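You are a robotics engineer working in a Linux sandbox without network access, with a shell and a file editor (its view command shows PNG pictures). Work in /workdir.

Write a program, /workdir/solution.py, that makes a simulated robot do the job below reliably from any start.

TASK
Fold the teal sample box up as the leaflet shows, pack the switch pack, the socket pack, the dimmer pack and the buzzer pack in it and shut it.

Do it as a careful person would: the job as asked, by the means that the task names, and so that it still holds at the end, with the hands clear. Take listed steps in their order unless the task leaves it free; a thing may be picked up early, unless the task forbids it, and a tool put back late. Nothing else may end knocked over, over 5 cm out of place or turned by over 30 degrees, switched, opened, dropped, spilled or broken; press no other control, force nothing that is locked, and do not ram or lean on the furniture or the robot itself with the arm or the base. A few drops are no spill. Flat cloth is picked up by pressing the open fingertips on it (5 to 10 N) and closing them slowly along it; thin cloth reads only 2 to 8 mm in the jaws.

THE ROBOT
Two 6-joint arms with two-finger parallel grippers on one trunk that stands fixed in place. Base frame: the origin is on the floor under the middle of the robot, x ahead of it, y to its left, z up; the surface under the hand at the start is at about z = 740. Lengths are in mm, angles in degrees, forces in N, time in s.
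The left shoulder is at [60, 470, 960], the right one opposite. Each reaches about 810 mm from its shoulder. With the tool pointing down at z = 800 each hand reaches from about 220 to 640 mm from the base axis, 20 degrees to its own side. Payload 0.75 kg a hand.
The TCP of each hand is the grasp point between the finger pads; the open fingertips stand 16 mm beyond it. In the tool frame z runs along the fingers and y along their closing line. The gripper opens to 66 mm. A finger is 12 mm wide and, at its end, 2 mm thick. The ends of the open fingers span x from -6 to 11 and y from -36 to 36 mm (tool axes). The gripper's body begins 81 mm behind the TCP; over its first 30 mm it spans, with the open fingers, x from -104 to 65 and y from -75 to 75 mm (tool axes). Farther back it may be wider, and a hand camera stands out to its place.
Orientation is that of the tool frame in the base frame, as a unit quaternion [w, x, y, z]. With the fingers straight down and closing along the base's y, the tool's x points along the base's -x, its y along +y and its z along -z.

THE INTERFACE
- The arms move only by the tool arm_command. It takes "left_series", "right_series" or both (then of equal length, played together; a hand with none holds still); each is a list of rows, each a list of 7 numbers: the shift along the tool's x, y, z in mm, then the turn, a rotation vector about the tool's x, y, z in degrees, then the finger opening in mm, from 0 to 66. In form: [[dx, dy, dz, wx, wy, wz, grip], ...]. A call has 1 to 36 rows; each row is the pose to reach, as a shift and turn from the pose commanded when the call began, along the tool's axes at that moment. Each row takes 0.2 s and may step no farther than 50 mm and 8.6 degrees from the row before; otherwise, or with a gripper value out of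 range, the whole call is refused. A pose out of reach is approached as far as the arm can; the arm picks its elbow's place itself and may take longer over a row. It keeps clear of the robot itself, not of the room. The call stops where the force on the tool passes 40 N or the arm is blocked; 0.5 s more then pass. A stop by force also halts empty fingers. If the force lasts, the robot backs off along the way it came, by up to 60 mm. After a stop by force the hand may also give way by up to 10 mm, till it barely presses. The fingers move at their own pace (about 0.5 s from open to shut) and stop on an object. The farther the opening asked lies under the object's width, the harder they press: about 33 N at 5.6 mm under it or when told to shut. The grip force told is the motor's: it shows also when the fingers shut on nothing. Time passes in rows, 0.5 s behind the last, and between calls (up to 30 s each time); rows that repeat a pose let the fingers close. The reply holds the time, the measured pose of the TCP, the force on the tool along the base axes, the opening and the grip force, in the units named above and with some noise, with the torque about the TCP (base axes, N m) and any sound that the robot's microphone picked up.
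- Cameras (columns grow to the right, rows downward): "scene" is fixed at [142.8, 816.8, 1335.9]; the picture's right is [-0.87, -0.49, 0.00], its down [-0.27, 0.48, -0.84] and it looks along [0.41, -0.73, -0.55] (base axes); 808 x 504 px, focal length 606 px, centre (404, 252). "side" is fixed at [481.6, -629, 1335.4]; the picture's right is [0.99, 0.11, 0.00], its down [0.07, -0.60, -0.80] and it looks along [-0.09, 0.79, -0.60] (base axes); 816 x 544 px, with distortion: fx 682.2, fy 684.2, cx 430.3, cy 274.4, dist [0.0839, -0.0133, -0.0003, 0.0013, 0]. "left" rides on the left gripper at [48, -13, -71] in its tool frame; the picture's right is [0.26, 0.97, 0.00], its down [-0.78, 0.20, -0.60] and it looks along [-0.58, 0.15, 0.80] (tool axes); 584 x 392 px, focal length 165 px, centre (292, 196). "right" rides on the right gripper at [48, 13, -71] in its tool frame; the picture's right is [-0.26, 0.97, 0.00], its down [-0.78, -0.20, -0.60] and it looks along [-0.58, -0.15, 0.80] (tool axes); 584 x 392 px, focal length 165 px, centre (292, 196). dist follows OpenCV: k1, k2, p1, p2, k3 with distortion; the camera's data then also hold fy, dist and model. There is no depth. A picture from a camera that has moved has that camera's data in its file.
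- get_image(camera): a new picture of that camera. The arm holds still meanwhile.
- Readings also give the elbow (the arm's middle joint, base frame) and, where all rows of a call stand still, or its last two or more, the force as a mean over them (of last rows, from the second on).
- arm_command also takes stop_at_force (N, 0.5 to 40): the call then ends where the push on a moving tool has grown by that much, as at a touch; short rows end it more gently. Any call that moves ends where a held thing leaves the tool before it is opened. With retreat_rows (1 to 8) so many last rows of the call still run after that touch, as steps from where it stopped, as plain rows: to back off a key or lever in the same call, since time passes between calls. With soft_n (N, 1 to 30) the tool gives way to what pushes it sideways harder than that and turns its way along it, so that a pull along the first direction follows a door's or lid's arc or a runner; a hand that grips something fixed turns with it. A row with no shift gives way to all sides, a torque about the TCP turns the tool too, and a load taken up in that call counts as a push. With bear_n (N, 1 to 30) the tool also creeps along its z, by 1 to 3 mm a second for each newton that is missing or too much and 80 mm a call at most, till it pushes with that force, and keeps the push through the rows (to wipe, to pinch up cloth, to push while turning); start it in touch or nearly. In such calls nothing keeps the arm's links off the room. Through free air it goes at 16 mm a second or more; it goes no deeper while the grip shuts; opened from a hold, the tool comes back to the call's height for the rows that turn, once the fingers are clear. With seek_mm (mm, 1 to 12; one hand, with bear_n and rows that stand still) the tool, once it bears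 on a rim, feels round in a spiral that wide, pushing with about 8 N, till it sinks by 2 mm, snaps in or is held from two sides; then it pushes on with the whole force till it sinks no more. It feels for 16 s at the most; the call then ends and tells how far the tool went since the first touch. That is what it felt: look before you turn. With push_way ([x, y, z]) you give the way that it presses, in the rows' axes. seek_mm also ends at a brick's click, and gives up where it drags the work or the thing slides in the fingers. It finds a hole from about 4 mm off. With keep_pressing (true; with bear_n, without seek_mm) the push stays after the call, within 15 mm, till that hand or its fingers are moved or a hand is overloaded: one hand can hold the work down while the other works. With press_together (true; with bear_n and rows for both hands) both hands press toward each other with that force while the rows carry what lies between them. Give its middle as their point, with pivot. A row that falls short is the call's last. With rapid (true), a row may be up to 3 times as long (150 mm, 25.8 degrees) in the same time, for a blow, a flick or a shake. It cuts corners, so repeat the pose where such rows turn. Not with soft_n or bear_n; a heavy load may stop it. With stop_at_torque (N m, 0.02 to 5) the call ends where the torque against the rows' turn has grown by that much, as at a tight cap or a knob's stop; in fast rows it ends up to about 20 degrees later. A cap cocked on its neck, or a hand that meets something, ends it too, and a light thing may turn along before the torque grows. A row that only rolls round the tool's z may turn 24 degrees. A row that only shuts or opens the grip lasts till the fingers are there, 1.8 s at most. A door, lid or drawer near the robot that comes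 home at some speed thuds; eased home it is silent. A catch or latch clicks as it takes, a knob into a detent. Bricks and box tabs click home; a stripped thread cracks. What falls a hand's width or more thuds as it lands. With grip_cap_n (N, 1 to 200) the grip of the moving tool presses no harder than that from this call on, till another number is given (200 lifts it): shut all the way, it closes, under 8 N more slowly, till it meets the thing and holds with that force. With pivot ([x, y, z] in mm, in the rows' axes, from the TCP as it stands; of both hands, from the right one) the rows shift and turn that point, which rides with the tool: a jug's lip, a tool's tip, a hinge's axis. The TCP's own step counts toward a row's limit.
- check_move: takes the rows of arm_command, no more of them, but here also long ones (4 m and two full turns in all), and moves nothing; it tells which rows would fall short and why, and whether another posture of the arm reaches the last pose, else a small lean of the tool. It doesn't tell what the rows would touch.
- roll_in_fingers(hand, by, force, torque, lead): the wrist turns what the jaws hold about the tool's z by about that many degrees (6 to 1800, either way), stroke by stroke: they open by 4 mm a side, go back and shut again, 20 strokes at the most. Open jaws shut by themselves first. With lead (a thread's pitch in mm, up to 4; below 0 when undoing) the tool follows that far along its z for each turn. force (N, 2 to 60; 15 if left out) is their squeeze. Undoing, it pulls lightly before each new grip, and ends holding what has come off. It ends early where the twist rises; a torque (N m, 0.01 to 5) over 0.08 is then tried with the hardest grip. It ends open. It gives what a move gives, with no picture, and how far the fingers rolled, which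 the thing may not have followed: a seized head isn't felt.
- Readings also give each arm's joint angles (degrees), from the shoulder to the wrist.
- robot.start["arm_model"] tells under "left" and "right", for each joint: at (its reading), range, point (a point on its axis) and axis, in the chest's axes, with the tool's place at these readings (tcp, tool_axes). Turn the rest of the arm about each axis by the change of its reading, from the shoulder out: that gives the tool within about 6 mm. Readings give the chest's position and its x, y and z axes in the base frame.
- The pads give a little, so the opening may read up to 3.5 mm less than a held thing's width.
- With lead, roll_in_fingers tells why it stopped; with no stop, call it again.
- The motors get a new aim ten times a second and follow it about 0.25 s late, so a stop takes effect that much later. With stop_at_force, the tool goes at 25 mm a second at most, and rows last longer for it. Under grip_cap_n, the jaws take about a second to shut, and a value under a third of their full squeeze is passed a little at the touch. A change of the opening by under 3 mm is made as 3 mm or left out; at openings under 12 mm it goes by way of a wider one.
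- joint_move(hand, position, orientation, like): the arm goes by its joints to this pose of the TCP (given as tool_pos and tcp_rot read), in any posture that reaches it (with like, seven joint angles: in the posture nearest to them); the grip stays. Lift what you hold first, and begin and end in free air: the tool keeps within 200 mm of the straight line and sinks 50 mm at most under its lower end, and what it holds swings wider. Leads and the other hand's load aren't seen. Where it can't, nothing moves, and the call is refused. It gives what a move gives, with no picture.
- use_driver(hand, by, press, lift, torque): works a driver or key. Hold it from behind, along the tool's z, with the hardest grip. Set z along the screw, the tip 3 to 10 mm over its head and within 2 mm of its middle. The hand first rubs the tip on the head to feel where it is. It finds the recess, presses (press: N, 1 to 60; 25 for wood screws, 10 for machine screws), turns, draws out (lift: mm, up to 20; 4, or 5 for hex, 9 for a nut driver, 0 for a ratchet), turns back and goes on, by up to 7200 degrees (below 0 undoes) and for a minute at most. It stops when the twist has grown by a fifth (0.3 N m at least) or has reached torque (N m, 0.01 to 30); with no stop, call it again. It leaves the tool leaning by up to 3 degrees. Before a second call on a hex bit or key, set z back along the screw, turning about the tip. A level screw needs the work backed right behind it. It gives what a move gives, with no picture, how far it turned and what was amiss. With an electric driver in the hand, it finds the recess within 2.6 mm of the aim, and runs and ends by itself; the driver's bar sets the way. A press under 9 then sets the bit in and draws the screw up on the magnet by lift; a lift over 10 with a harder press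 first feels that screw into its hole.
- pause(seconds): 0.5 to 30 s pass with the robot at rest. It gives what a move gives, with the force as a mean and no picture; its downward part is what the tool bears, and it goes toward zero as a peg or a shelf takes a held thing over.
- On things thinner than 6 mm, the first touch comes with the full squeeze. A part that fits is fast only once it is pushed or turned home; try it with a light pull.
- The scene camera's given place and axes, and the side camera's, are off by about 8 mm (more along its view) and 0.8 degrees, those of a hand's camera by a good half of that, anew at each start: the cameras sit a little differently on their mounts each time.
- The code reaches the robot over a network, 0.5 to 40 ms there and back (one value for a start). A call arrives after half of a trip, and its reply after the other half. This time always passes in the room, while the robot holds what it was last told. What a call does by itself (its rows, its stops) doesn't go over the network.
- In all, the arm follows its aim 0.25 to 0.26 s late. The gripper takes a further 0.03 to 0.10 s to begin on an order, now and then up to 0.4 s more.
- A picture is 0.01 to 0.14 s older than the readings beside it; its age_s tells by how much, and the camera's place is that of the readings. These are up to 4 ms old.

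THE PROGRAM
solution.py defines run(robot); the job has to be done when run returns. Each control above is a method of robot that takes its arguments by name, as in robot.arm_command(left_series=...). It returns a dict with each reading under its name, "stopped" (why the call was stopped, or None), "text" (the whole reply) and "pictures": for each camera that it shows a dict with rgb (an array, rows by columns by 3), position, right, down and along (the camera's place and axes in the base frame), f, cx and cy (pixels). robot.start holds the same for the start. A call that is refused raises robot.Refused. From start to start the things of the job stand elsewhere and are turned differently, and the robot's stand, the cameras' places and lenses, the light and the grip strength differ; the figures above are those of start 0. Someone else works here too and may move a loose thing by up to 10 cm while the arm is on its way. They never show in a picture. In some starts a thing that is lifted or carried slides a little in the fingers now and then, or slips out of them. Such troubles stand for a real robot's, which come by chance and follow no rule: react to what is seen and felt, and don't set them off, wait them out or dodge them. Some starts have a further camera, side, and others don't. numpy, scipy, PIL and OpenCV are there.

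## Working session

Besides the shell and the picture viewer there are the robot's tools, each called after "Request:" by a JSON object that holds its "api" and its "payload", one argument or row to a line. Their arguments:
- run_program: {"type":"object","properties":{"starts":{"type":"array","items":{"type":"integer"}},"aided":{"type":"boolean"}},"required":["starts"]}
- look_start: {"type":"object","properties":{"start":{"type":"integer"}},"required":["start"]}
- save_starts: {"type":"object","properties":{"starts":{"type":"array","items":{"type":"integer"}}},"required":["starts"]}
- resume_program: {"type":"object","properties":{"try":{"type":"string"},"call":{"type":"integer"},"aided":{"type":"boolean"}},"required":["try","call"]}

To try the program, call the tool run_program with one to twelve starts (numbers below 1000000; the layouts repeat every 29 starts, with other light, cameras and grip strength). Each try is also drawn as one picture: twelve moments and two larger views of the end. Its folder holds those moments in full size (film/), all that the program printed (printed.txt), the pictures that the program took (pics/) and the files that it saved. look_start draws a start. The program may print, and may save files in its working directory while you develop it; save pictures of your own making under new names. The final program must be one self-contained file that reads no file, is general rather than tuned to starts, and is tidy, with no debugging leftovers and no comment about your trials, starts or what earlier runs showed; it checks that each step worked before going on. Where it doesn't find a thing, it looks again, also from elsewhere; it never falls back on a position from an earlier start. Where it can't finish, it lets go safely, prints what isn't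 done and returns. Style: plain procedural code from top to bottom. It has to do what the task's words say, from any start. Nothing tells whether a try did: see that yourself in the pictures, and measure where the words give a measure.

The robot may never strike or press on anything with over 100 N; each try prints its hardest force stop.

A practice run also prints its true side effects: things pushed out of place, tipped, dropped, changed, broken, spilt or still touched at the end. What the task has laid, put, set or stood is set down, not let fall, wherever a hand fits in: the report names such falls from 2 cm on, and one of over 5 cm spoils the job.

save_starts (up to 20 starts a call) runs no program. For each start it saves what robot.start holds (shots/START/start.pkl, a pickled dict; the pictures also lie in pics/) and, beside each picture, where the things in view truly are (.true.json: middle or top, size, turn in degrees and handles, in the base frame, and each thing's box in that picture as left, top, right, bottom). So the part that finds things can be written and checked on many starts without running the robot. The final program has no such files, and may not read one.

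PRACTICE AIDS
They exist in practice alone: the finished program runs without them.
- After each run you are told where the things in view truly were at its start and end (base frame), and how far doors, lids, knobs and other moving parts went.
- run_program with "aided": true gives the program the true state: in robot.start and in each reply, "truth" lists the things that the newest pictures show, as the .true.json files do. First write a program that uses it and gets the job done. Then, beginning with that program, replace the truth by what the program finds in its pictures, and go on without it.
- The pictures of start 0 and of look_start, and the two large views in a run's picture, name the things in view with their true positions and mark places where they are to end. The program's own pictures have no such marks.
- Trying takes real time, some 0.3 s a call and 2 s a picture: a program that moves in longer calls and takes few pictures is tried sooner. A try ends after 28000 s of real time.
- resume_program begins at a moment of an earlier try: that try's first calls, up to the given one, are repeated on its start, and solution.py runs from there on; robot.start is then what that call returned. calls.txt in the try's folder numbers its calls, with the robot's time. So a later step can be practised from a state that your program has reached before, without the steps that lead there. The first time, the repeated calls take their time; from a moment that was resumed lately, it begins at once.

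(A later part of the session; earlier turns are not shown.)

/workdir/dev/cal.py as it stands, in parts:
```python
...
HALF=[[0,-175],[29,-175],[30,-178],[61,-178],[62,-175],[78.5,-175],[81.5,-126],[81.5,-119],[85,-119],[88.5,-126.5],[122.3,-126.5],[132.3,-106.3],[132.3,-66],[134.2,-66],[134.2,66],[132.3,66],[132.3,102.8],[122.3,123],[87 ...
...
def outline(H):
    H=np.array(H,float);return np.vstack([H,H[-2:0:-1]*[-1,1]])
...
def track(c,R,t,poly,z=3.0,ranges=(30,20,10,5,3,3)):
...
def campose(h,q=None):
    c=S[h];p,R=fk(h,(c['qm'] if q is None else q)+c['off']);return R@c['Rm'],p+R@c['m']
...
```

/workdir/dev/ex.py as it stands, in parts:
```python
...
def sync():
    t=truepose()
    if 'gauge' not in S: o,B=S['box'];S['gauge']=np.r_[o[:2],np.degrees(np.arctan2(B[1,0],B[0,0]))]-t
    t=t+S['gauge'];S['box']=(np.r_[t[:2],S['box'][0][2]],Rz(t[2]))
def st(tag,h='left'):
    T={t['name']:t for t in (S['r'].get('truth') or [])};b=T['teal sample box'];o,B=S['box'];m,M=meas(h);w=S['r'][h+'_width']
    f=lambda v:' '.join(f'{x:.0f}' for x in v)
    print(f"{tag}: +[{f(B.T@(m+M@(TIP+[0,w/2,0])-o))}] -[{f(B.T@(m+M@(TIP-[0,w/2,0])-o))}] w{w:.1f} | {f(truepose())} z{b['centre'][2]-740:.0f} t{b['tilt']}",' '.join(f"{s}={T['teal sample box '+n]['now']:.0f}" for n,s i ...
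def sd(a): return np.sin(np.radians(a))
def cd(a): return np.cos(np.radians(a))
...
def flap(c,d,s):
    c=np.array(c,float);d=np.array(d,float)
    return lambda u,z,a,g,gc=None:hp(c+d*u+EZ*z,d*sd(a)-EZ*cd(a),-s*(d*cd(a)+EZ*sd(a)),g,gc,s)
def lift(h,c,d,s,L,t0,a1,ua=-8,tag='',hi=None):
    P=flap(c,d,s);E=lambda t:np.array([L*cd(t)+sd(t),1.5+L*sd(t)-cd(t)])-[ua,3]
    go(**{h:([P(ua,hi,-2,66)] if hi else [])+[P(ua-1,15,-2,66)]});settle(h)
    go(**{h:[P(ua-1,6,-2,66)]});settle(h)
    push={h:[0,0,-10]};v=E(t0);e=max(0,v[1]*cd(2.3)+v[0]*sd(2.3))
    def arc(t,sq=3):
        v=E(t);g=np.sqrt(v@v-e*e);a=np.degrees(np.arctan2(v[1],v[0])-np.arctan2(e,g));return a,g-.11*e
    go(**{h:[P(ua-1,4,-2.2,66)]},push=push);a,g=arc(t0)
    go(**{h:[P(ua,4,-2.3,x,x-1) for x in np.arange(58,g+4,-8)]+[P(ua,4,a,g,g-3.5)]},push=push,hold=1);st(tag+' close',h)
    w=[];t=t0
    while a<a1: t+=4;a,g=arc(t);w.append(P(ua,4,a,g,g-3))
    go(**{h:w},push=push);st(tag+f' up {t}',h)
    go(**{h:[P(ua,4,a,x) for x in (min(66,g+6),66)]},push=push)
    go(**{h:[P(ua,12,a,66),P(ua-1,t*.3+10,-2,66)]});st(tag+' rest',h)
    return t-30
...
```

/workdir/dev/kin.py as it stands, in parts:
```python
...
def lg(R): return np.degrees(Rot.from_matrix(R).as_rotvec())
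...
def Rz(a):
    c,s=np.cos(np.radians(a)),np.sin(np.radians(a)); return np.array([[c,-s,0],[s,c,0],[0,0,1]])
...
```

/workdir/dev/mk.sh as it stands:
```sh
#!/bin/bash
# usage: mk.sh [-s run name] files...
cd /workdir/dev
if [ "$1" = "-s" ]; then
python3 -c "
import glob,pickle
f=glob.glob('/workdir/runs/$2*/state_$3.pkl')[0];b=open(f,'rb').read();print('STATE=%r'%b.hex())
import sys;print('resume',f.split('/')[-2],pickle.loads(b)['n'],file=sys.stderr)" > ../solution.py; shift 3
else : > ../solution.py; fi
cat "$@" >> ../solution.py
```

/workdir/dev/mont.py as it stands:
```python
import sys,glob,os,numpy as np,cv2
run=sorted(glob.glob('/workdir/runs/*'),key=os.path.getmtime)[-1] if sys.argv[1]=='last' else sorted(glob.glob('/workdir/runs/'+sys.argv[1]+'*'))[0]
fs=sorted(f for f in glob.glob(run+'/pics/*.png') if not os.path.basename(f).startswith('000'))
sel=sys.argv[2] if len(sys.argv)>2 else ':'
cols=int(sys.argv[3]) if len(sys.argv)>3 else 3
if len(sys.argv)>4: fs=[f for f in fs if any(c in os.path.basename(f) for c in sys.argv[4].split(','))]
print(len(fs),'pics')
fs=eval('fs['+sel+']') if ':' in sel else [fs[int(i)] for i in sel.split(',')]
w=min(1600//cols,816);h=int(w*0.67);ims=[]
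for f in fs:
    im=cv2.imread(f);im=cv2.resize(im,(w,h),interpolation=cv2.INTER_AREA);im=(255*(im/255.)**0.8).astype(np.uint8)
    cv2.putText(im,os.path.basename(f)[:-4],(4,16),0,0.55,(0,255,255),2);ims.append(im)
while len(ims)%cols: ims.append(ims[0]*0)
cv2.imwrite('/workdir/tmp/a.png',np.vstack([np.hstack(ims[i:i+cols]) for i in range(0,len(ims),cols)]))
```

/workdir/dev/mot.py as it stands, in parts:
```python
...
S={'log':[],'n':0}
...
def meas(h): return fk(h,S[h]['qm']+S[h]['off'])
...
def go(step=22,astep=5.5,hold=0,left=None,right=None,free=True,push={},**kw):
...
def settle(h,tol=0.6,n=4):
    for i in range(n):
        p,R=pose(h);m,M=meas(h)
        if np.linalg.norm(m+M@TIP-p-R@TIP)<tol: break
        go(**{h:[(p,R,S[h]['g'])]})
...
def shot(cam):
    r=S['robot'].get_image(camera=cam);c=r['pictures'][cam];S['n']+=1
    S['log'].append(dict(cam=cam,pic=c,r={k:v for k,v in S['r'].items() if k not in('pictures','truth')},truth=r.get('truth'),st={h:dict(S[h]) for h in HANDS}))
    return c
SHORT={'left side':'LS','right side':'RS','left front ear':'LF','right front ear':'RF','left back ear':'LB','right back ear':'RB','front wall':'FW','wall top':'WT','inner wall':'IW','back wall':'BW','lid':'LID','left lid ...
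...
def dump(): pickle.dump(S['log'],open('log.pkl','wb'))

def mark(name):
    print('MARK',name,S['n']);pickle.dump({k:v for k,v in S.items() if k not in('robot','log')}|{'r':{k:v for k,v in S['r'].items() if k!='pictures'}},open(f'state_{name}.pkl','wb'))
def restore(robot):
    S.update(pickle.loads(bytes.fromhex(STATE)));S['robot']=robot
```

```bash
cd /workdir/dev; cat >> ex.py <<'EOF'
def relook(h,tag=''):
    c=shot(h);o,B=S['box'];R,t=campose(h);k=track(c,B.T@R,B.T@(t-o),outline(HALF),ranges=(16,10,5,3,3))
    M=R@k['R'].T;B1=Rz(np.degrees(np.arctan2(M[1,0],M[0,0])));o1=t-B1@k['t']
    print(tag,'look',np.round(B.T@(o1-o),1),np.round(lg(B.T@M),2),len(k['r']))
    S['box']=(np.r_[o1[:2],o[2]],B1)
def ang(n):
    return [t['now'] for t in S['r']['truth'] if t['name']=='teal sample box '+{v:k for k,v in SHORT.items()}[n]][0]
EOF
cat > e1.py <<'EOF'
def run(robot):
    restore(robot)
    try:
        h='left';c,d,s,L=[-84,0,0],[-1,0,0],1,50.2;P=flap(c,d,s);push={h:[0,0,-10]};ua=-9
        E=lambda t:np.array([L*cd(t)+sd(t),1.5+L*sd(t)-cd(t)])-[ua,3]
        def arc(t):
            v=E(t);return np.degrees(np.arctan2(v[1],v[0])),np.linalg.norm(v)
        def tips():
            o,B=S['box'];m,M=meas(h);w=S['r'][h+'_width'];a,b=(B.T@(m+M@(TIP+[0,k*s*w/2,0])-o) for k in (1,-1))
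            return f"A{a[0]:.1f},{a[2]:.1f} B{b[0]:.1f},{b[2]:.1f} w{w:.1f} g{S['r'][h+'_gripper_force']:.0f} LS{ang('LS'):.1f}"
        for a0,cap in ((-2.3,10),(-3,10),(-1.5,10),(-2.6,5),(-2.6,16),(-3.6,10)):
            go(left=[P(ua,40,a0,64)],grip_cap_n=cap);relook(h)
            go(left=[P(ua,7,a0,64)]);settle(h,.8,2)
            go(left=[P(ua-1,4,a0,64)],push=push);print(a0,cap,tips())
            go(left=[P(ua,4,a0,59,52)],push=push,hold=3);print('   ',tips())
            for ts in ((2,5),(10,15,20)):
                go(left=[P(ua,4,*arc(t),52) for t in ts],push=push);print('   ',tips())
            go(left=[P(ua,4,arc(20)[0],64)],push=push);go(left=[P(ua,15,arc(20)[0],64)])
    finally: dump()
EOF
./mk.sh -s 014 placed kin.py mot.py cal.py ex.py e1.py
```

```text
resume 014_start16 43
```

Request:
{"api": "resume_program", "payload": {
  "try": "014_start16",
  "call": 43,
  "aided": true
}}

```text
start 16: the program ran to its end; ended at 168 s after 65 calls; force stops 0; side effects: none; picture: runs/015_start16/film.png
truly, at the start (base frame, mm): teal sample box middle [423.0, 178.0, 741.0], turned 14.0 degrees; switch pack middle [312.0, -122.0, 755.0], turned -141.0 degrees; teal sample box inside top [422.0, 179.0, 743.0], turned 14.0 degrees; socket pack middle [529.0, -322.0, 755.0], turned -31.0 degrees; dimmer pack middle [405.0, -119.0, 755.0], turned 99.0 degrees; buzzer pack middle [434.0, -339.0, 755.0], turned 89.0 degrees; teal sample box left front ear middle [340.0, 59.0, 741.0], turned to -0.0 degrees (shut 90.0, open 0.0); teal sample box left side middle [317.0, 151.0, 741.0], turned to -0.0 degrees (shut 90.0, open 0.0); teal sample box front wall middle [446.0, 86.0, 741.0], turned to -0.0 degrees (shut 90.0, open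 0.0); teal sample box left back ear middle [294.0, 242.0, 741.0], turned to 0.0 degrees (shut 90.0, open 0.0); teal sample box wall top middle [453.0, 59.0, 741.0], turned to -0.0 degrees (shut 90.0, open 0.0); teal sample box inner wall middle [460.0, 32.0, 741.0], turned to -0.0 degrees (shut 90.0, open 0.0); teal sample box back wall middle [399.0, 269.0, 741.0], turned to -0.0 degrees (shut 90.0, open 0.0); teal sample box left lid wing middle [282.0, 334.0, 741.0], turned to 0.0 degrees (shut 90.0, open 0.0); teal sample box right front ear middle [552.0, 113.0, 741.0], turned to -0.0 degrees (shut 90.0, open 0.0); teal sample box right side middle [528.0, 205.0, 741.0], turned to -0.0 degrees (shut 90.0, open 0.0)
truly, at the end (base frame, mm): teal sample box middle [432.0, 202.0, 742.0], turned 14.0 degrees; switch pack middle [312.0, -122.0, 755.0], turned -141.0 degrees; teal sample box inside top [431.0, 204.0, 743.0], turned 14.0 degrees; socket pack middle [529.0, -322.0, 755.0], turned -31.0 degrees; dimmer pack middle [405.0, -119.0, 755.0], turned 99.0 degrees; buzzer pack middle [434.0, -339.0, 755.0], turned 89.0 degrees; teal sample box left side middle [326.0, 175.0, 744.0], turned to 6.6 degrees (shut 90.0, open 0.0); teal sample box left front ear middle [349.0, 83.0, 744.0], turned to 0.0 degrees (shut 90.0, open 0.0); teal sample box left back ear middle [303.0, 266.0, 744.0], turned to 0.2 degrees (shut 90.0, open 0.0); teal sample box front wall middle [455.0, 111.0, 742.0], turned to 0.0 degrees (shut 90.0, open 0.0); teal sample box back wall middle [408.0, 293.0, 742.0], turned to 0.0 degrees (shut 90.0, open 0.0); teal sample box wall top middle [462.0, 83.0, 742.0], turned to 0.0 degrees (shut 90.0, open 0.0); teal sample box inner wall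 middle [469.0, 56.0, 742.0], turned to 0.0 degrees (shut 90.0, open 0.0); teal sample box left lid wing middle [291.0, 359.0, 742.0], turned to 0.2 degrees (shut 90.0, open 0.0); teal sample box lid middle [387.0, 380.0, 742.0], turned to -0.0 degrees (shut 90.0, open 0.0); teal sample box right side middle [537.0, 229.0, 742.0], turned to 0.0 degrees (shut 90.0, open 0.0)
truly, parts that move: teal sample box left front ear turns from 90 (shut) to 0 (open) degrees: -0 at the start, -0 to 0.1 on the way, 0 at the end; teal sample box left side turns from 90 (shut) to 0 (open) degrees: -0 at the start, -0 to 25.2 on the way, 6.6 at the end; teal sample box front wall turns from 90 (shut) to 0 (open) degrees: -0 at the start, -0 to -0 on the way, 0 at the end; teal sample box left back ear turns from 90 (shut) to 0 (open) degrees: 0 at the start, 0 to 0.2 on the way, 0.2 at the end; teal sample box wall top turns from 90 (shut) to 0 (open) degrees: -0 at the start, -0 to -0 on the way, 0 at the end; teal sample box inner wall turns from 90 (shut) to 0 (open) degrees: -0 at the start, -0 to -0 on the way, 0 at the end; teal sample box back wall turns from 90 (shut) to 0 (open) degrees: -0 at the start, -0 to -0 on the way, 0 at the end; teal sample box left lid wing turns from 90 (shut) to 0 (open) degrees: 0 at the start, 0 to 0.2 on the way, 0.2 at the end
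 look [0.2 0.4 0. ] [ 0.   -0.02  0.15] 107
-2.3 10 A-75.3,3.4 B-140.8,1.0 w65.5 g0 LS0.0
    A-75.5,3.4 B-133.5,1.1 w58.0 g8 LS0.1
    A-75.5,3.5 B-133.5,5.1 w58.0 g8 LS4.6
    A-75.5,3.7 B-130.7,17.7 w56.9 g8 LS19.4
 look [ 0.4 -0.9  0.9] [0.18 0.14 0.02] 106
-3 10 A-74.8,3.7 B-138.5,0.5 w63.7 g0 LS3.2
    A-79.1,3.4 B-133.8,0.7 w54.7 g9 LS3.2
    A-79.4,3.4 B-133.8,4.9 w54.4 g8 LS8.2
    A-79.3,3.8 B-131.4,16.7 w53.6 g6 LS22.1
 look [0.  0.1 1.2] [ 0.28  0.25 -0.02] 105
-1.5 10 A-74.8,3.5 B-138.4,1.9 w63.7 g0 LS4.3
    A-75.1,3.5 B-133.8,2.0 w58.7 g8 LS4.5
    A-75.0,3.6 B-133.7,5.2 w58.7 g8 LS8.1
    A-74.7,3.8 B-130.6,17.7 w57.6 g8 LS23.1
 look [-0.2  0.5  1. ] [0.2  0.2  0.01] 107
-2.6 5 A-76.0,3.3 B-139.3,0.6 w63.4 g0 LS5.4
    A-76.2,3.2 B-133.3,0.5 w57.2 g12 LS5.4
    A-76.2,3.7 B-133.4,5.1 w57.2 g6 LS10.4
    A-76.3,3.8 B-131.0,17.1 w56.2 g4 LS24.6
 look [-0.1 -0.2  1.1] [ 0.14  0.14 -0.02] 107
-2.6 16 A-74.5,3.4 B-138.6,0.7 w64.1 g0 LS6.0
    A-77.3,3.4 B-133.1,1.1 w55.8 g12 LS6.3
    A-78.3,3.5 B-133.0,5.2 w54.7 g9 LS11.0
    A-78.2,3.7 B-130.5,17.1 w54.0 g7 LS25.2
 look [ 0.1 -0.1  0.7] [ 0.16  0.1  -0.07] 106
-3.6 10 A-76.0,4.4 B-140.0,0.5 w64.1 g1 LS6.6
    A-85.2,3.2 B-139.8,0.5 w54.7 g7 LS6.6
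    A-85.3,3.4 B-137.1,5.3 w51.8 g0 LS6.6
    A-85.1,3.6 B-134.6,16.4 w51.1 g0 LS6.6
```

```bash
cd /workdir/dev; python3 - <<'EOF'
s=open('ex.py').read()
a=s.index('def lift(');b=s.index('def relook')
s=s[:a]+'''def lift(h,c,d,s,L,t0,a1,ua=-9,tag='',hi=None,hold=0):
    P=flap(c,d,s);E=lambda t:np.array([L*cd(t)+sd(t),1.5+L*sd(t)-cd(t)])-[ua,3]
    push={h:[0,0,-10]};v=E(t0);e=max(0,v[1]*cd(2.2)+v[0]*sd(2.2))
    def arc(t):
        v=E(t);g=np.sqrt(v@v-e*e);a=np.degrees(np.arctan2(v[1],v[0])-np.arctan2(e,g));return a,g-.11*e-1
    a,g=arc(t0);g0=min(66,g+6);a0=-2.2 if t0<4 else 0
    go(**{h:([P(ua,hi,a0,g0)] if hi else [])+[P(ua,7,a0,g0)]},grip_cap_n=8);settle(h,.8,2)
    go(**{h:[P(ua-1,4,a0,g0)]},push=push)
    go(**{h:[P(ua,4,a0,g,g-6)]},push=push,hold=2);st(tag+' close',h)
    w=[];t=t0
    while a<a1: t+=4;a,g=arc(t);w.append(P(ua,4,a,g,g-6))
    go(**{h:w},push=push,hold=hold);st(tag+f' up {t}',h)
    go(**{h:[P(ua,4,a,66)]},push=push,hold=1)
    go(**{h:[P(ua,12,a,66),P(ua-1,60,0,66)]});st(tag+' rest',h)
'''+s[b:]
open('ex.py','w').write(s)
EOF
cat > e1.py <<'EOF'
def run(robot):
    restore(robot)
    try:
        h='left';c,d,s,L=[-84,0,0],[-1,0,0],1,50.2;P=flap(c,d,s);push={h:[0,0,-10]};ua=-9
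        go(left=[P(ua,40,0,64)]);relook(h)
        lift(h,c,d,s,L,0,50,hold=15);sync()
        lift(h,c,d,s,L,ang('LS'),50);sync();mark('l2')
        lift(h,c,d,s,L,ang('LS'),45);sync();mark('l3')
        go(left=[P(ua,7,0,60)]);go(left=[P(ua,4,0,60)],push=push)
        for g in (40,30,20,12): go(left=[P(ua,4,0,g)],push=push,hold=1);st(str(g))
        shot('left');mark('l4')
    finally: dump()
EOF
./mk.sh -s 014 placed kin.py mot.py cal.py ex.py e1.py
```

```text
resume 014_start16 43
```

Request:
{"api": "resume_program", "payload": {
  "try": "014_start16",
  "call": 43,
  "aided": true
}}

```text
start 16: the program ran to its end; ended at 152 s after 31 calls; force stops 1, the hardest at 40 N; side effects: kit is still touched; kit left side is still touched; picture: runs/016_start16/film.png
truly, at the start (base frame, mm): teal sample box middle [423.0, 178.0, 741.0], turned 14.0 degrees; switch pack middle [312.0, -122.0, 755.0], turned -141.0 degrees; teal sample box inside top [422.0, 179.0, 743.0], turned 14.0 degrees; socket pack middle [529.0, -322.0, 755.0], turned -31.0 degrees; dimmer pack middle [405.0, -119.0, 755.0], turned 99.0 degrees; buzzer pack middle [434.0, -339.0, 755.0], turned 89.0 degrees; teal sample box left front ear middle [340.0, 59.0, 741.0], turned to -0.0 degrees (shut 90.0, open 0.0); teal sample box left side middle [317.0, 151.0, 741.0], turned to -0.0 degrees (shut 90.0, open 0.0); teal sample box front wall middle [446.0, 86.0, 741.0], turned to -0.0 degrees (shut 90.0, open 0.0); teal sample box left back ear middle [294.0, 242.0, 741.0], turned to 0.0 degrees (shut 90.0, open 0.0); teal sample box wall top middle [453.0, 59.0, 741.0], turned to -0.0 degrees (shut 90.0, open 0.0); teal sample box inner wall middle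 [460.0, 32.0, 741.0], turned to -0.0 degrees (shut 90.0, open 0.0); teal sample box back wall middle [399.0, 269.0, 741.0], turned to -0.0 degrees (shut 90.0, open 0.0); teal sample box left lid wing middle [282.0, 334.0, 741.0], turned to 0.0 degrees (shut 90.0, open 0.0); teal sample box right front ear middle [552.0, 113.0, 741.0], turned to -0.0 degrees (shut 90.0, open 0.0); teal sample box right side middle [528.0, 205.0, 741.0], turned to -0.0 degrees (shut 90.0, open 0.0)
truly, at the end (base frame, mm): teal sample box middle [457.0, 205.0, 741.0], turned 12.0 degrees; switch pack middle [312.0, -122.0, 755.0], turned -141.0 degrees; teal sample box inside top [457.0, 207.0, 743.0], turned 12.0 degrees; socket pack middle [529.0, -322.0, 755.0], turned -31.0 degrees; dimmer pack middle [405.0, -119.0, 755.0], turned 99.0 degrees; buzzer pack middle [434.0, -339.0, 755.0], turned 89.0 degrees; teal sample box left side middle [352.0, 182.0, 750.0], turned to 20.7 degrees (shut 90.0, open 0.0); teal sample box left front ear middle [373.0, 90.0, 751.0], turned to 1.0 degrees (shut 90.0, open 0.0); teal sample box left back ear middle [333.0, 274.0, 750.0], turned to 0.2 degrees (shut 90.0, open 0.0); teal sample box front wall middle [477.0, 113.0, 742.0], turned to 0.0 degrees (shut 90.0, open 0.0); teal sample box back wall middle [438.0, 297.0, 741.0], turned to 0.0 degrees (shut 90.0, open 0.0); teal sample box wall top middle [483.0, 85.0, 742.0], turned to -0.0 degrees (shut 90.0, open 0.0); teal sample box inner wall middle [489.0, 58.0, 742.0], turned to -0.1 degrees (shut 90.0, open 0.0); teal sample box left lid wing middle [322.0, 366.0, 742.0], turned to 1.3 degrees (shut 90.0, open 0.0); teal sample box lid middle [419.0, 384.0, 741.0], turned to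 -0.0 degrees (shut 90.0, open 0.0); teal sample box right side middle [564.0, 228.0, 742.0], turned to 0.0 degrees (shut 90.0, open 0.0)
truly, parts that move: teal sample box left front ear turns from 90 (shut) to 0 (open) degrees: -0 at the start, -0 to 1.2 on the way, 1 at the end; teal sample box left side turns from 90 (shut) to 0 (open) degrees: -0 at the start, -0 to 58.5 on the way, 20.7 at the end; teal sample box front wall turns from 90 (shut) to 0 (open) degrees: -0 at the start, -0 to 2 on the way, 0 at the end; teal sample box left back ear turns from 90 (shut) to 0 (open) degrees: 0 at the start, 0 to 0.3 on the way, 0.2 at the end; teal sample box wall top turns from 90 (shut) to 0 (open) degrees: -0 at the start, -0 to -0 on the way, -0 at the end; teal sample box inner wall turns from 90 (shut) to 0 (open) degrees: -0 at the start, -0.1 to -0 on the way, -0.1 at the end; teal sample box back wall turns from 90 (shut) to 0 (open) degrees: -0 at the start, -1.8 to 3.1 on the way, 0 at the end; teal sample box left lid wing turns from 90 (shut) to 0 (open) degrees: 0 at the start, 0 to 1.4 on the way, 1.3 at the end
 look [0.4 0.3 0.2] [ 0.01 -0.03  0.18] 105
 close: +[-75 1 3] -[-134 1 1] w59.0 | 432 202 14 z1 t0 
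 up 64: +[-81 1 5] -[-109 1 44] w48.2 | 432 202 15 z1 t0 LS=58
 rest: +[-74 -1 59] -[-140 -1 59] w65.9 | 402 193 14 z127 t60 LS=29 BW=-2 LID=-1
 close: +[-76 1 3] -[-121 1 3] w44.6 | 416 197 13 z18 t11 LS=11 LF=1 FW=2 BW=3 LID=1 LW=1
 up 93.4: +[-76 1 4] -[-96 1 30] w32.8 | 417 197 13 z11 t6 LS=6 LF=1 FW=2 BW=1 LID=1 LW=1
 rest: +[-76 -1 59] -[-141 -1 59] w65.9 | 368 183 12 z141 t66 LS=10 LF=1 FW=1 BW=-2 LID=-1 LW=1
MARK l2 59
 close: +[-76 4 1] -[-128 4 1] w51.8 | 431 194 10 z2 t0 LS=14 LF=1 FW=0 LW=1
 up 65.7: +[-76 5 2] -[-106 5 33] w42.8 | 442 202 12 z6 t3 LS=9 LF=1 FW=0 BW=1 LW=1
 rest: +[-74 -0 60] -[-139 -0 60] w65.9 | 443 203 12 z2 t0 LS=17 LF=1 LW=1
MARK l3 67
40: +[-75 3 3] -[-130 3 4] w55.8 | 443 203 12 z1 t0 LS=18 LF=1 LW=1
30: +[-75 3 4] -[-130 3 5] w55.4 | 443 203 12 z1 t0 LS=19 LF=1 LW=1
STOP stopped in row 2 (left hand): the force on the tool passed its limit at 40 N (the readings are from after the 
20: +[-75 3 4] -[-130 3 5] w54.7 | 443 202 12 z1 t0 LS=20 LF=1 LW=1
12: +[-66 2 3] -[-115 2 4] w48.6 | 457 205 12 z1 t0 LS=21 LF=1 LW=1
MARK l4 74
```

```bash
cd /workdir/dev; python3 - <<'EOF'
s=open('ex.py').read()
a=s.index('def lift(');b=s.index('def relook')
s=s[:a]+'''def lift(h,c,d,s,L,t0,a1,ua=-11,tag='',hi=None,hold=0):
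    P=flap(c,d,s);E=lambda t:np.array([L*cd(t)+sd(t),1.5+L*sd(t)-cd(t)])-[ua,3]
    push={h:[0,0,-14]};v=E(t0);e=max(0,v[1]*cd(2.1)+v[0]*sd(2.1))
    def arc(t):
        v=E(t);g=np.sqrt(v@v-e*e);a=np.degrees(np.arctan2(v[1],v[0])-np.arctan2(e,g));return a,g-.11*e-1
    a,g=arc(t0);g0=min(66,g+6);a0=-2.1 if t0<4 else 0
    go(**{h:([P(ua,hi,a0,g0)] if hi else [])+[P(ua,7,a0,g0)]},grip_cap_n=6);settle(h,.8,2)
    go(**{h:[P(ua-1,4,a0,g0)]},push=push)
    go(**{h:[P(ua,4,a0,g,g-6)]},push=push,hold=2);st(tag+' close',h)
    t=t0
    for top,cap in ((14,6),(a1,2)):
        w=[]
        while a<top: t+=4;a,g=arc(t);w.append(P(ua,4,a,g,g-5))
        go(**{h:w},push=push,grip_cap_n=cap,hold=hold*(cap<3));st(tag+f' up {t:.0f}',h)
    g1=min(66,g+12)
    go(**{h:[P(ua,4,a,g1)]},push={h:[0,0,-6]},hold=1)
    go(**{h:[P(ua-15*sd(a),4+15*cd(a),a,g1),P(ua-1,60,0,66)]});st(tag+' rest',h)
'''+s[b:]
open('ex.py','w').write(s)
EOF
cat > e1.py <<'EOF'
def run(robot):
    restore(robot)
    try:
        h='left';c,d,s,L=[-84,0,0],[-1,0,0],1,50.2;P=flap(c,d,s);push={h:[0,0,-10]};ua=-9
        go(left=[P(ua,40,0,64)]);relook(h)
        lift(h,c,d,s,L,0,50);sync();mark('l1')
        lift(h,c,d,s,L,ang('LS'),50);sync();mark('l2')
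        lift(h,c,d,s,L,ang('LS'),45);sync();mark('l3')
    finally: dump()
EOF
./mk.sh -s 014 placed kin.py mot.py cal.py ex.py e1.py
```

```text
resume 014_start16 43
```

Request:
{"api": "resume_program", "payload": {
  "try": "014_start16",
  "call": 43,
  "aided": true
}}

```text
start 16: the program ran to its end; ended at 147 s after 29 calls; force stops 3, the hardest at 45 N; side effects: none; picture: runs/017_start16/film.png
truly, at the start (base frame, mm): teal sample box middle [423.0, 178.0, 741.0], turned 14.0 degrees; switch pack middle [312.0, -122.0, 755.0], turned -141.0 degrees; teal sample box inside top [422.0, 179.0, 743.0], turned 14.0 degrees; socket pack middle [529.0, -322.0, 755.0], turned -31.0 degrees; dimmer pack middle [405.0, -119.0, 755.0], turned 99.0 degrees; buzzer pack middle [434.0, -339.0, 755.0], turned 89.0 degrees; teal sample box left front ear middle [340.0, 59.0, 741.0], turned to -0.0 degrees (shut 90.0, open 0.0); teal sample box left side middle [317.0, 151.0, 741.0], turned to -0.0 degrees (shut 90.0, open 0.0); teal sample box front wall middle [446.0, 86.0, 741.0], turned to -0.0 degrees (shut 90.0, open 0.0); teal sample box left back ear middle [294.0, 242.0, 741.0], turned to 0.0 degrees (shut 90.0, open 0.0); teal sample box wall top middle [453.0, 59.0, 741.0], turned to -0.0 degrees (shut 90.0, open 0.0); teal sample box inner wall middle [460.0, 32.0, 741.0], turned to -0.0 degrees (shut 90.0, open 0.0); teal sample box back wall middle [399.0, 269.0, 741.0], turned to -0.0 degrees (shut 90.0, open 0.0); teal sample box left lid wing middle [282.0, 334.0, 741.0], turned to 0.0 degrees (shut 90.0, open 0.0); teal sample box right front ear middle [552.0, 113.0, 741.0], turned to -0.0 degrees (shut 90.0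, open 0.0); teal sample box right side middle [528.0, 205.0, 741.0], turned to -0.0 degrees (shut 90.0, open 0.0)
truly, at the end (base frame, mm): teal sample box middle [459.0, 193.0, 742.0], turned 14.0 degrees; switch pack middle [312.0, -122.0, 755.0], turned -141.0 degrees; teal sample box inside top [459.0, 195.0, 743.0], turned 14.0 degrees; socket pack middle [529.0, -322.0, 755.0], turned -31.0 degrees; dimmer pack middle [405.0, -119.0, 755.0], turned 99.0 degrees; buzzer pack middle [434.0, -339.0, 755.0], turned 89.0 degrees; teal sample box left side middle [353.0, 168.0, 744.0], turned to 5.6 degrees (shut 90.0, open 0.0); teal sample box left front ear middle [376.0, 75.0, 744.0], turned to 0.4 degrees (shut 90.0, open 0.0); teal sample box left back ear middle [331.0, 259.0, 744.0], turned to 0.6 degrees (shut 90.0, open 0.0); teal sample box front wall middle [481.0, 102.0, 742.0], turned to -0.0 degrees (shut 90.0, open 0.0); teal sample box back wall middle [437.0, 285.0, 742.0], turned to 0.0 degrees (shut 90.0, open 0.0); teal sample box left lid wing middle [320.0, 351.0, 742.0], turned to 0.5 degrees (shut 90.0, open 0.0); teal sample box wall top middle [488.0, 74.0, 742.0], turned to 0.4 degrees (shut 90.0, open 0.0); teal sample box inner wall middle [494.0, 47.0, 742.0], turned to 0.4 degrees (shut 90.0, open 0.0); teal sample box lid middle [416.0, 371.0, 742.0], turned to -0.0 degrees (shut 90.0, open 0.0); teal sample box right side middle [565.0, 219.0, 742.0], turned to 0.1 degrees (shut 90.0, open 0.0)
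truly, parts that move: teal sample box left front ear turns from 90 (shut) to 0 (open) degrees: -0 at the start, -0 to 0.5 on the way, 0.4 at the end; teal sample box left side turns from 90 (shut) to 0 (open) degrees: -0 at the start, -0 to 19.1 on the way, 5.6 at the end; teal sample box front wall turns from 90 (shut) to 0 (open) degrees: -0 at the start, -1.3 to 0.3 on the way, -0 at the end; teal sample box left back ear turns from 90 (shut) to 0 (open) degrees: 0 at the start, 0 to 0.7 on the way, 0.6 at the end; teal sample box wall top turns from 90 (shut) to 0 (open) degrees: -0 at the start, -0.1 to 0.4 on the way, 0.4 at the end; teal sample box inner wall turns from 90 (shut) to 0 (open) degrees: -0 at the start, -0 to 0.4 on the way, 0.4 at the end; teal sample box back wall turns from 90 (shut) to 0 (open) degrees: -0 at the start, -1.8 to 1 on the way, 0 at the end; teal sample box left lid wing turns from 90 (shut) to 0 (open) degrees: 0 at the start, 0 to 0.5 on the way, 0.5 at the end
 look [ 0.3  0.3 -0. ] [ 0.   -0.06  0.21] 105
 close: +[-75 4 4] -[-134 4 1] w59.0 | 432 202 14 z1 t0 
 up 20: +[-74 4 4] -[-131 4 18] w58.3 | 432 202 14 z1 t0 LS=19
 up 64: +[-74 4 5] -[-103 4 41] w46.4 | 432 202 14 z1 t0 LS=7
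STOP stopped in row 2 (left hand): the force on the tool passed its limit at 45 N (the readings are from after the 
 rest: +[-69 -4 66] -[-135 -4 65] w65.9 | 403 188 14 z130 t62 LS=7 BW=-2 LID=-1
MARK l1 54
 close: +[-72 1 3] -[-127 2 3] w54.7 | 431 194 14 z4 t1 LS=1 RS=1
 up 27: +[-72 1 4] -[-125 2 16] w53.6 | 431 194 14 z4 t1 LS=1 RS=1
 up 71: +[-72 2 4] -[-100 2 39] w44.3 | 430 194 14 z3 t1 LS=1 RS=1
STOP stopped in row 2 (left hand): the force on the tool passed its limit at 44 N (the readings are from after the 
 rest: +[-68 -3 65] -[-134 -3 64] w65.9 | 385 179 13 z153 t63 LS=4 RS=1 LB=1 BW=-2 LID=-1 LW=0
MARK l2 63
 close: +[-82 2 2] -[-139 2 1] w57.2 | 453 191 12 z2 t0 LS=7 LB=1 LW=0
 up 24: +[-84 3 1] -[-135 4 14] w53.3 | 453 191 12 z2 t0 LS=7 LB=1 LW=0
 up 64: +[-83 2 2] -[-114 3 38] w47.5 | 455 191 13 z2 t0 LS=4 LB=1 LW=0
STOP stopped in row 2 (left hand): the force on the tool passed its limit at 44 N (the readings are from after the 
 rest: +[-69 -4 66] -[-134 -4 65] w65.2 | 459 193 14 z2 t0 LS=6 LB=1 LW=0
MARK l3 72
```

```bash
cd /workdir/dev; python3 - <<'EOF'
s=open('ex.py').read()
s=s.replace("grip_cap_n=6);settle","grip_cap_n=5);settle").replace("((14,6),(a1,2))","((a1*.5,5),(a1,5))").replace("push={h:[0,0,-14]};v","push={h:[0,0,-12]};v")
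a=s.index("    g1=min(66,g+12)");b=s.index('def relook')
s=s[:a]+'''    g=S['r'][h+'_width'];g1=min(66,g+12)
    go(**{h:[P(ua,8,a,g,g+1),P(ua,10,a,g1,g+4),P(ua,10,a,g1)]});st(tag+' open',h)
    go(**{h:[P(ua-15*sd(a),10+15*cd(a),a,g1),P(ua-1,60,0,66)]});st(tag+' rest',h)
'''+s[b:]
open('ex.py','w').write(s)
EOF
./mk.sh -s 014 placed kin.py mot.py cal.py ex.py e1.py
```

```text
resume 014_start16 43
```

Request:
{"api": "resume_program", "payload": {
  "try": "014_start16",
  "call": 43,
  "aided": true
}}

```text
start 16: the program ran to its end; ended at 148 s after 28 calls; force stops 0; side effects: none; picture: runs/018_start16/film.png
truly, at the start (base frame, mm): teal sample box middle [423.0, 178.0, 741.0], turned 14.0 degrees; switch pack middle [312.0, -122.0, 755.0], turned -141.0 degrees; teal sample box inside top [422.0, 179.0, 743.0], turned 14.0 degrees; socket pack middle [529.0, -322.0, 755.0], turned -31.0 degrees; dimmer pack middle [405.0, -119.0, 755.0], turned 99.0 degrees; buzzer pack middle [434.0, -339.0, 755.0], turned 89.0 degrees; teal sample box left front ear middle [340.0, 59.0, 741.0], turned to -0.0 degrees (shut 90.0, open 0.0); teal sample box left side middle [317.0, 151.0, 741.0], turned to -0.0 degrees (shut 90.0, open 0.0); teal sample box front wall middle [446.0, 86.0, 741.0], turned to -0.0 degrees (shut 90.0, open 0.0); teal sample box left back ear middle [294.0, 242.0, 741.0], turned to 0.0 degrees (shut 90.0, open 0.0); teal sample box wall top middle [453.0, 59.0, 741.0], turned to -0.0 degrees (shut 90.0, open 0.0); teal sample box inner wall middle [460.0, 32.0, 741.0], turned to -0.0 degrees (shut 90.0, open 0.0); teal sample box back wall middle [399.0, 269.0, 741.0], turned to -0.0 degrees (shut 90.0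, open 0.0); teal sample box left lid wing middle [282.0, 334.0, 741.0], turned to 0.0 degrees (shut 90.0, open 0.0); teal sample box right front ear middle [552.0, 113.0, 741.0], turned to -0.0 degrees (shut 90.0, open 0.0); teal sample box right side middle [528.0, 205.0, 741.0], turned to -0.0 degrees (shut 90.0, open 0.0)
truly, at the end (base frame, mm): teal sample box middle [451.0, 198.0, 742.0], turned 13.0 degrees; switch pack middle [312.0, -122.0, 755.0], turned -141.0 degrees; teal sample box inside top [451.0, 199.0, 743.0], turned 13.0 degrees; socket pack middle [529.0, -322.0, 755.0], turned -31.0 degrees; dimmer pack middle [405.0, -119.0, 755.0], turned 99.0 degrees; buzzer pack middle [434.0, -339.0, 755.0], turned 89.0 degrees; teal sample box left side middle [345.0, 173.0, 744.0], turned to 5.6 degrees (shut 90.0, open 0.0); teal sample box left front ear middle [367.0, 80.0, 744.0], turned to 0.5 degrees (shut 90.0, open 0.0); teal sample box left back ear middle [324.0, 264.0, 744.0], turned to 0.1 degrees (shut 90.0, open 0.0); teal sample box front wall middle [473.0, 106.0, 742.0], turned to 0.0 degrees (shut 90.0, open 0.0); teal sample box back wall middle [430.0, 289.0, 742.0], turned to 0.0 degrees (shut 90.0, open 0.0); teal sample box left lid wing middle [313.0, 356.0, 742.0], turned to 0.4 degrees (shut 90.0, open 0.0); teal sample box wall top middle [480.0, 78.0, 742.0], turned to 0.1 degrees (shut 90.0, open 0.0); teal sample box inner wall middle [486.0, 51.0, 742.0], turned to 0.2 degrees (shut 90.0, open 0.0); teal sample box lid middle [409.0, 376.0, 742.0], turned to -0.0 degrees (shut 90.0, open 0.0); teal sample box right side middle [558.0, 223.0, 742.0], turned to -0.1 degrees (shut 90.0, open 0.0)
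truly, parts that move: teal sample box left front ear turns from 90 (shut) to 0 (open) degrees: -0 at the start, -0 to 0.6 on the way, 0.5 at the end; teal sample box left side turns from 90 (shut) to 0 (open) degrees: -0 at the start, -0 to 9 on the way, 5.6 at the end; teal sample box front wall turns from 90 (shut) to 0 (open) degrees: -0 at the start, -0.2 to 0.3 on the way, 0 at the end; teal sample box left back ear turns from 90 (shut) to 0 (open) degrees: 0 at the start, 0 to 0.2 on the way, 0.1 at the end; teal sample box wall top turns from 90 (shut) to 0 (open) degrees: -0 at the start, -0 to 0.2 on the way, 0.1 at the end; teal sample box inner wall turns from 90 (shut) to 0 (open) degrees: -0 at the start, -0 to 0.3 on the way, 0.2 at the end; teal sample box back wall turns from 90 (shut) to 0 (open) degrees: -0 at the start, -2 to 0.4 on the way, 0 at the end; teal sample box left lid wing turns from 90 (shut) to 0 (open) degrees: 0 at the start, 0 to 0.4 on the way, 0.4 at the end
 look [ 0.3  0.3 -0. ] [ 0.   -0.06  0.21] 105
 close: +[-74 3 3] -[-133 4 1] w59.0 | 432 202 14 z1 t0 
 up 36: +[-74 3 4] -[-120 3 28] w51.5 | 432 202 14 z1 t0 LS=7
 up 64: +[-74 3 5] -[-103 3 41] w46.8 | 431 202 14 z1 t0 LS=7
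 open: +[-74 2 7] -[-110 2 53] w59.0 | 432 201 14 z6 t2 LS=7
 rest: +[-73 -1 61] -[-139 -1 61] w65.9 | 399 189 14 z124 t61 LS=7 BW=-1 LID=-1
MARK l1 54
 close: +[-73 1 4] -[-128 2 3] w54.7 | 429 194 14 z4 t1 LS=1
 up 43: +[-72 1 4] -[-118 2 27] w50.4 | 429 194 14 z4 t1 LS=1
 up 71: +[-72 1 4] -[-101 1 40] w45.4 | 429 194 14 z4 t1 LS=1
 open: +[-75 1 8] -[-111 1 53] w57.2 | 426 192 13 z7 t2 LS=1 LF=0 BW=-1
 rest: +[-70 -1 62] -[-136 -1 62] w65.9 | 383 181 13 z150 t61 LS=3 LF=0 BW=-2 LID=-1
MARK l2 63
 close: +[-75 3 0] -[-138 4 -1] w63.0 | 446 194 12 z2 t0 LS=7 LF=0
 up 35: +[-75 4 2] -[-123 4 22] w51.8 | 448 195 12 z2 t0 LS=5 LF=0
 up 63: +[-75 4 2] -[-106 4 37] w46.8 | 451 197 13 z3 t1 LS=2 LF=0
 open: +[-75 2 7] -[-113 2 51] w58.3 | 451 198 13 z2 t0 LS=6 LF=0
 rest: +[-73 -2 62] -[-139 -2 62] w65.9 | 451 198 13 z2 t0 LS=6 LF=0
MARK l3 71
```

```bash
cd /workdir/dev; cat > e1.py <<'EOF'
def run(robot):
    restore(robot)
    for c in ('left','side','scene','right'): shot(c)
    print([ (t['name'][16:],t.get('centre'),t.get('tilt')) for t in S['r']['truth'] if 'side' in t['name'] or t['name']=='teal sample box'])
EOF
./mk.sh -s 018 l1 kin.py mot.py cal.py ex.py e1.py
```

```text
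resume 018_start16 54
```

Request:
{"api": "resume_program", "payload": {
  "try": "018_start16",
  "call": 54,
  "aided": true
}}

```text
start 16: the program ran to its end; ended at 124 s after 4 calls; force stops 0; side effects: kit is still touched; picture: runs/019_start16/film.png
truly, at the start (base frame, mm): teal sample box middle [423.0, 178.0, 741.0], turned 14.0 degrees; switch pack middle [312.0, -122.0, 755.0], turned -141.0 degrees; teal sample box inside top [422.0, 179.0, 743.0], turned 14.0 degrees; socket pack middle [529.0, -322.0, 755.0], turned -31.0 degrees; dimmer pack middle [405.0, -119.0, 755.0], turned 99.0 degrees; buzzer pack middle [434.0, -339.0, 755.0], turned 89.0 degrees; teal sample box left front ear middle [340.0, 59.0, 741.0], turned to -0.0 degrees (shut 90.0, open 0.0); teal sample box left side middle [317.0, 151.0, 741.0], turned to -0.0 degrees (shut 90.0, open 0.0); teal sample box front wall middle [446.0, 86.0, 741.0], turned to -0.0 degrees (shut 90.0, open 0.0); teal sample box left back ear middle [294.0, 242.0, 741.0], turned to 0.0 degrees (shut 90.0, open 0.0); teal sample box wall top middle [453.0, 59.0, 741.0], turned to -0.0 degrees (shut 90.0, open 0.0); teal sample box inner wall middle [460.0, 32.0, 741.0], turned to -0.0 degrees (shut 90.0, open 0.0); teal sample box back wall middle [399.0, 269.0, 741.0], turned to -0.0 degrees (shut 90.0, open 0.0); teal sample box left lid wing middle [282.0, 334.0, 741.0], turned to 0.0 degrees (shut 90.0, open 0.0); teal sample box right front ear middle [552.0, 113.0, 741.0], turned to -0.0 degrees (shut 90.0, open 0.0); teal sample box right side middle [528.0, 205.0, 741.0], turned to -0.0 degrees (shut 90.0, open 0.0)
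truly, at the end (base frame, mm): teal sample box middle [398.0, 189.0, 864.0], turned 15.0 degrees; switch pack middle [312.0, -122.0, 755.0], turned -141.0 degrees; teal sample box inside top [396.0, 191.0, 865.0], turned 15.0 degrees; socket pack middle [529.0, -322.0, 755.0], turned -31.0 degrees; dimmer pack middle [405.0, -119.0, 755.0], turned 99.0 degrees; buzzer pack middle [434.0, -339.0, 755.0], turned 89.0 degrees; teal sample box left side middle [346.0, 176.0, 770.0], turned to 6.7 degrees (shut 90.0, open 0.0); teal sample box left back ear middle [322.0, 267.0, 770.0], turned to 0.2 degrees (shut 90.0, open 0.0); teal sample box left front ear middle [370.0, 84.0, 770.0], turned to -0.0 degrees (shut 90.0, open 0.0); teal sample box front wall middle [422.0, 98.0, 865.0], turned to 0.0 degrees (shut 90.0, open 0.0); teal sample box back wall middle [375.0, 281.0, 864.0], turned to -1.4 degrees (shut 90.0, open 0.0); teal sample box wall top middle [429.0, 71.0, 865.0], turned to 0.0 degrees (shut 90.0, open 0.0); teal sample box inner wall middle [436.0, 44.0, 865.0], turned to 0.0 degrees (shut 90.0, open 0.0); teal sample box right side middle [448.0, 202.0, 961.0], turned to 0.1 degrees (shut 90.0, open 0.0); teal sample box left lid wing middle [310.0, 359.0, 776.0], turned to 0.3 degrees (shut 90.0, open 0.0); teal sample box lid middle [355.0, 368.0, 862.0], turned to -0.6 degrees (shut 90.0, open 0.0)
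truly, parts that move: teal sample box left front ear turns from 90 (shut) to 0 (open) degrees: -0 at the start, -0 to -0 on the way, -0 at the end; teal sample box left side turns from 90 (shut) to 0 (open) degrees: -0 at the start, -0 to 6.7 on the way, 6.7 at the end; teal sample box front wall turns from 90 (shut) to 0 (open) degrees: -0 at the start, -0 to -0 on the way, 0 at the end; teal sample box left back ear turns from 90 (shut) to 0 (open) degrees: 0 at the start, 0 to 0.2 on the way, 0.2 at the end; teal sample box wall top turns from 90 (shut) to 0 (open) degrees: -0 at the start, -0 to -0 on the way, 0 at the end; teal sample box inner wall turns from 90 (shut) to 0 (open) degrees: -0 at the start, -0 to -0 on the way, 0 at the end; teal sample box back wall turns from 90 (shut) to 0 (open) degrees: -0 at the start, -1.4 to -0 on the way, -1.4 at the end; teal sample box left lid wing turns from 90 (shut) to 0 (open) degrees: 0 at the start, 0 to 0.3 on the way, 0.3 at the end
[('', [399.0, 189.0, 864.0], 61), ('inside', None, None), ('left side', [345.0, 175.0, 770.0], None), ('right side', [449.0, 203.0, 960.0], None)]
```

```bash
cd /workdir; python3 dev/mont.py last : 2
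```

```text
4 pics
```

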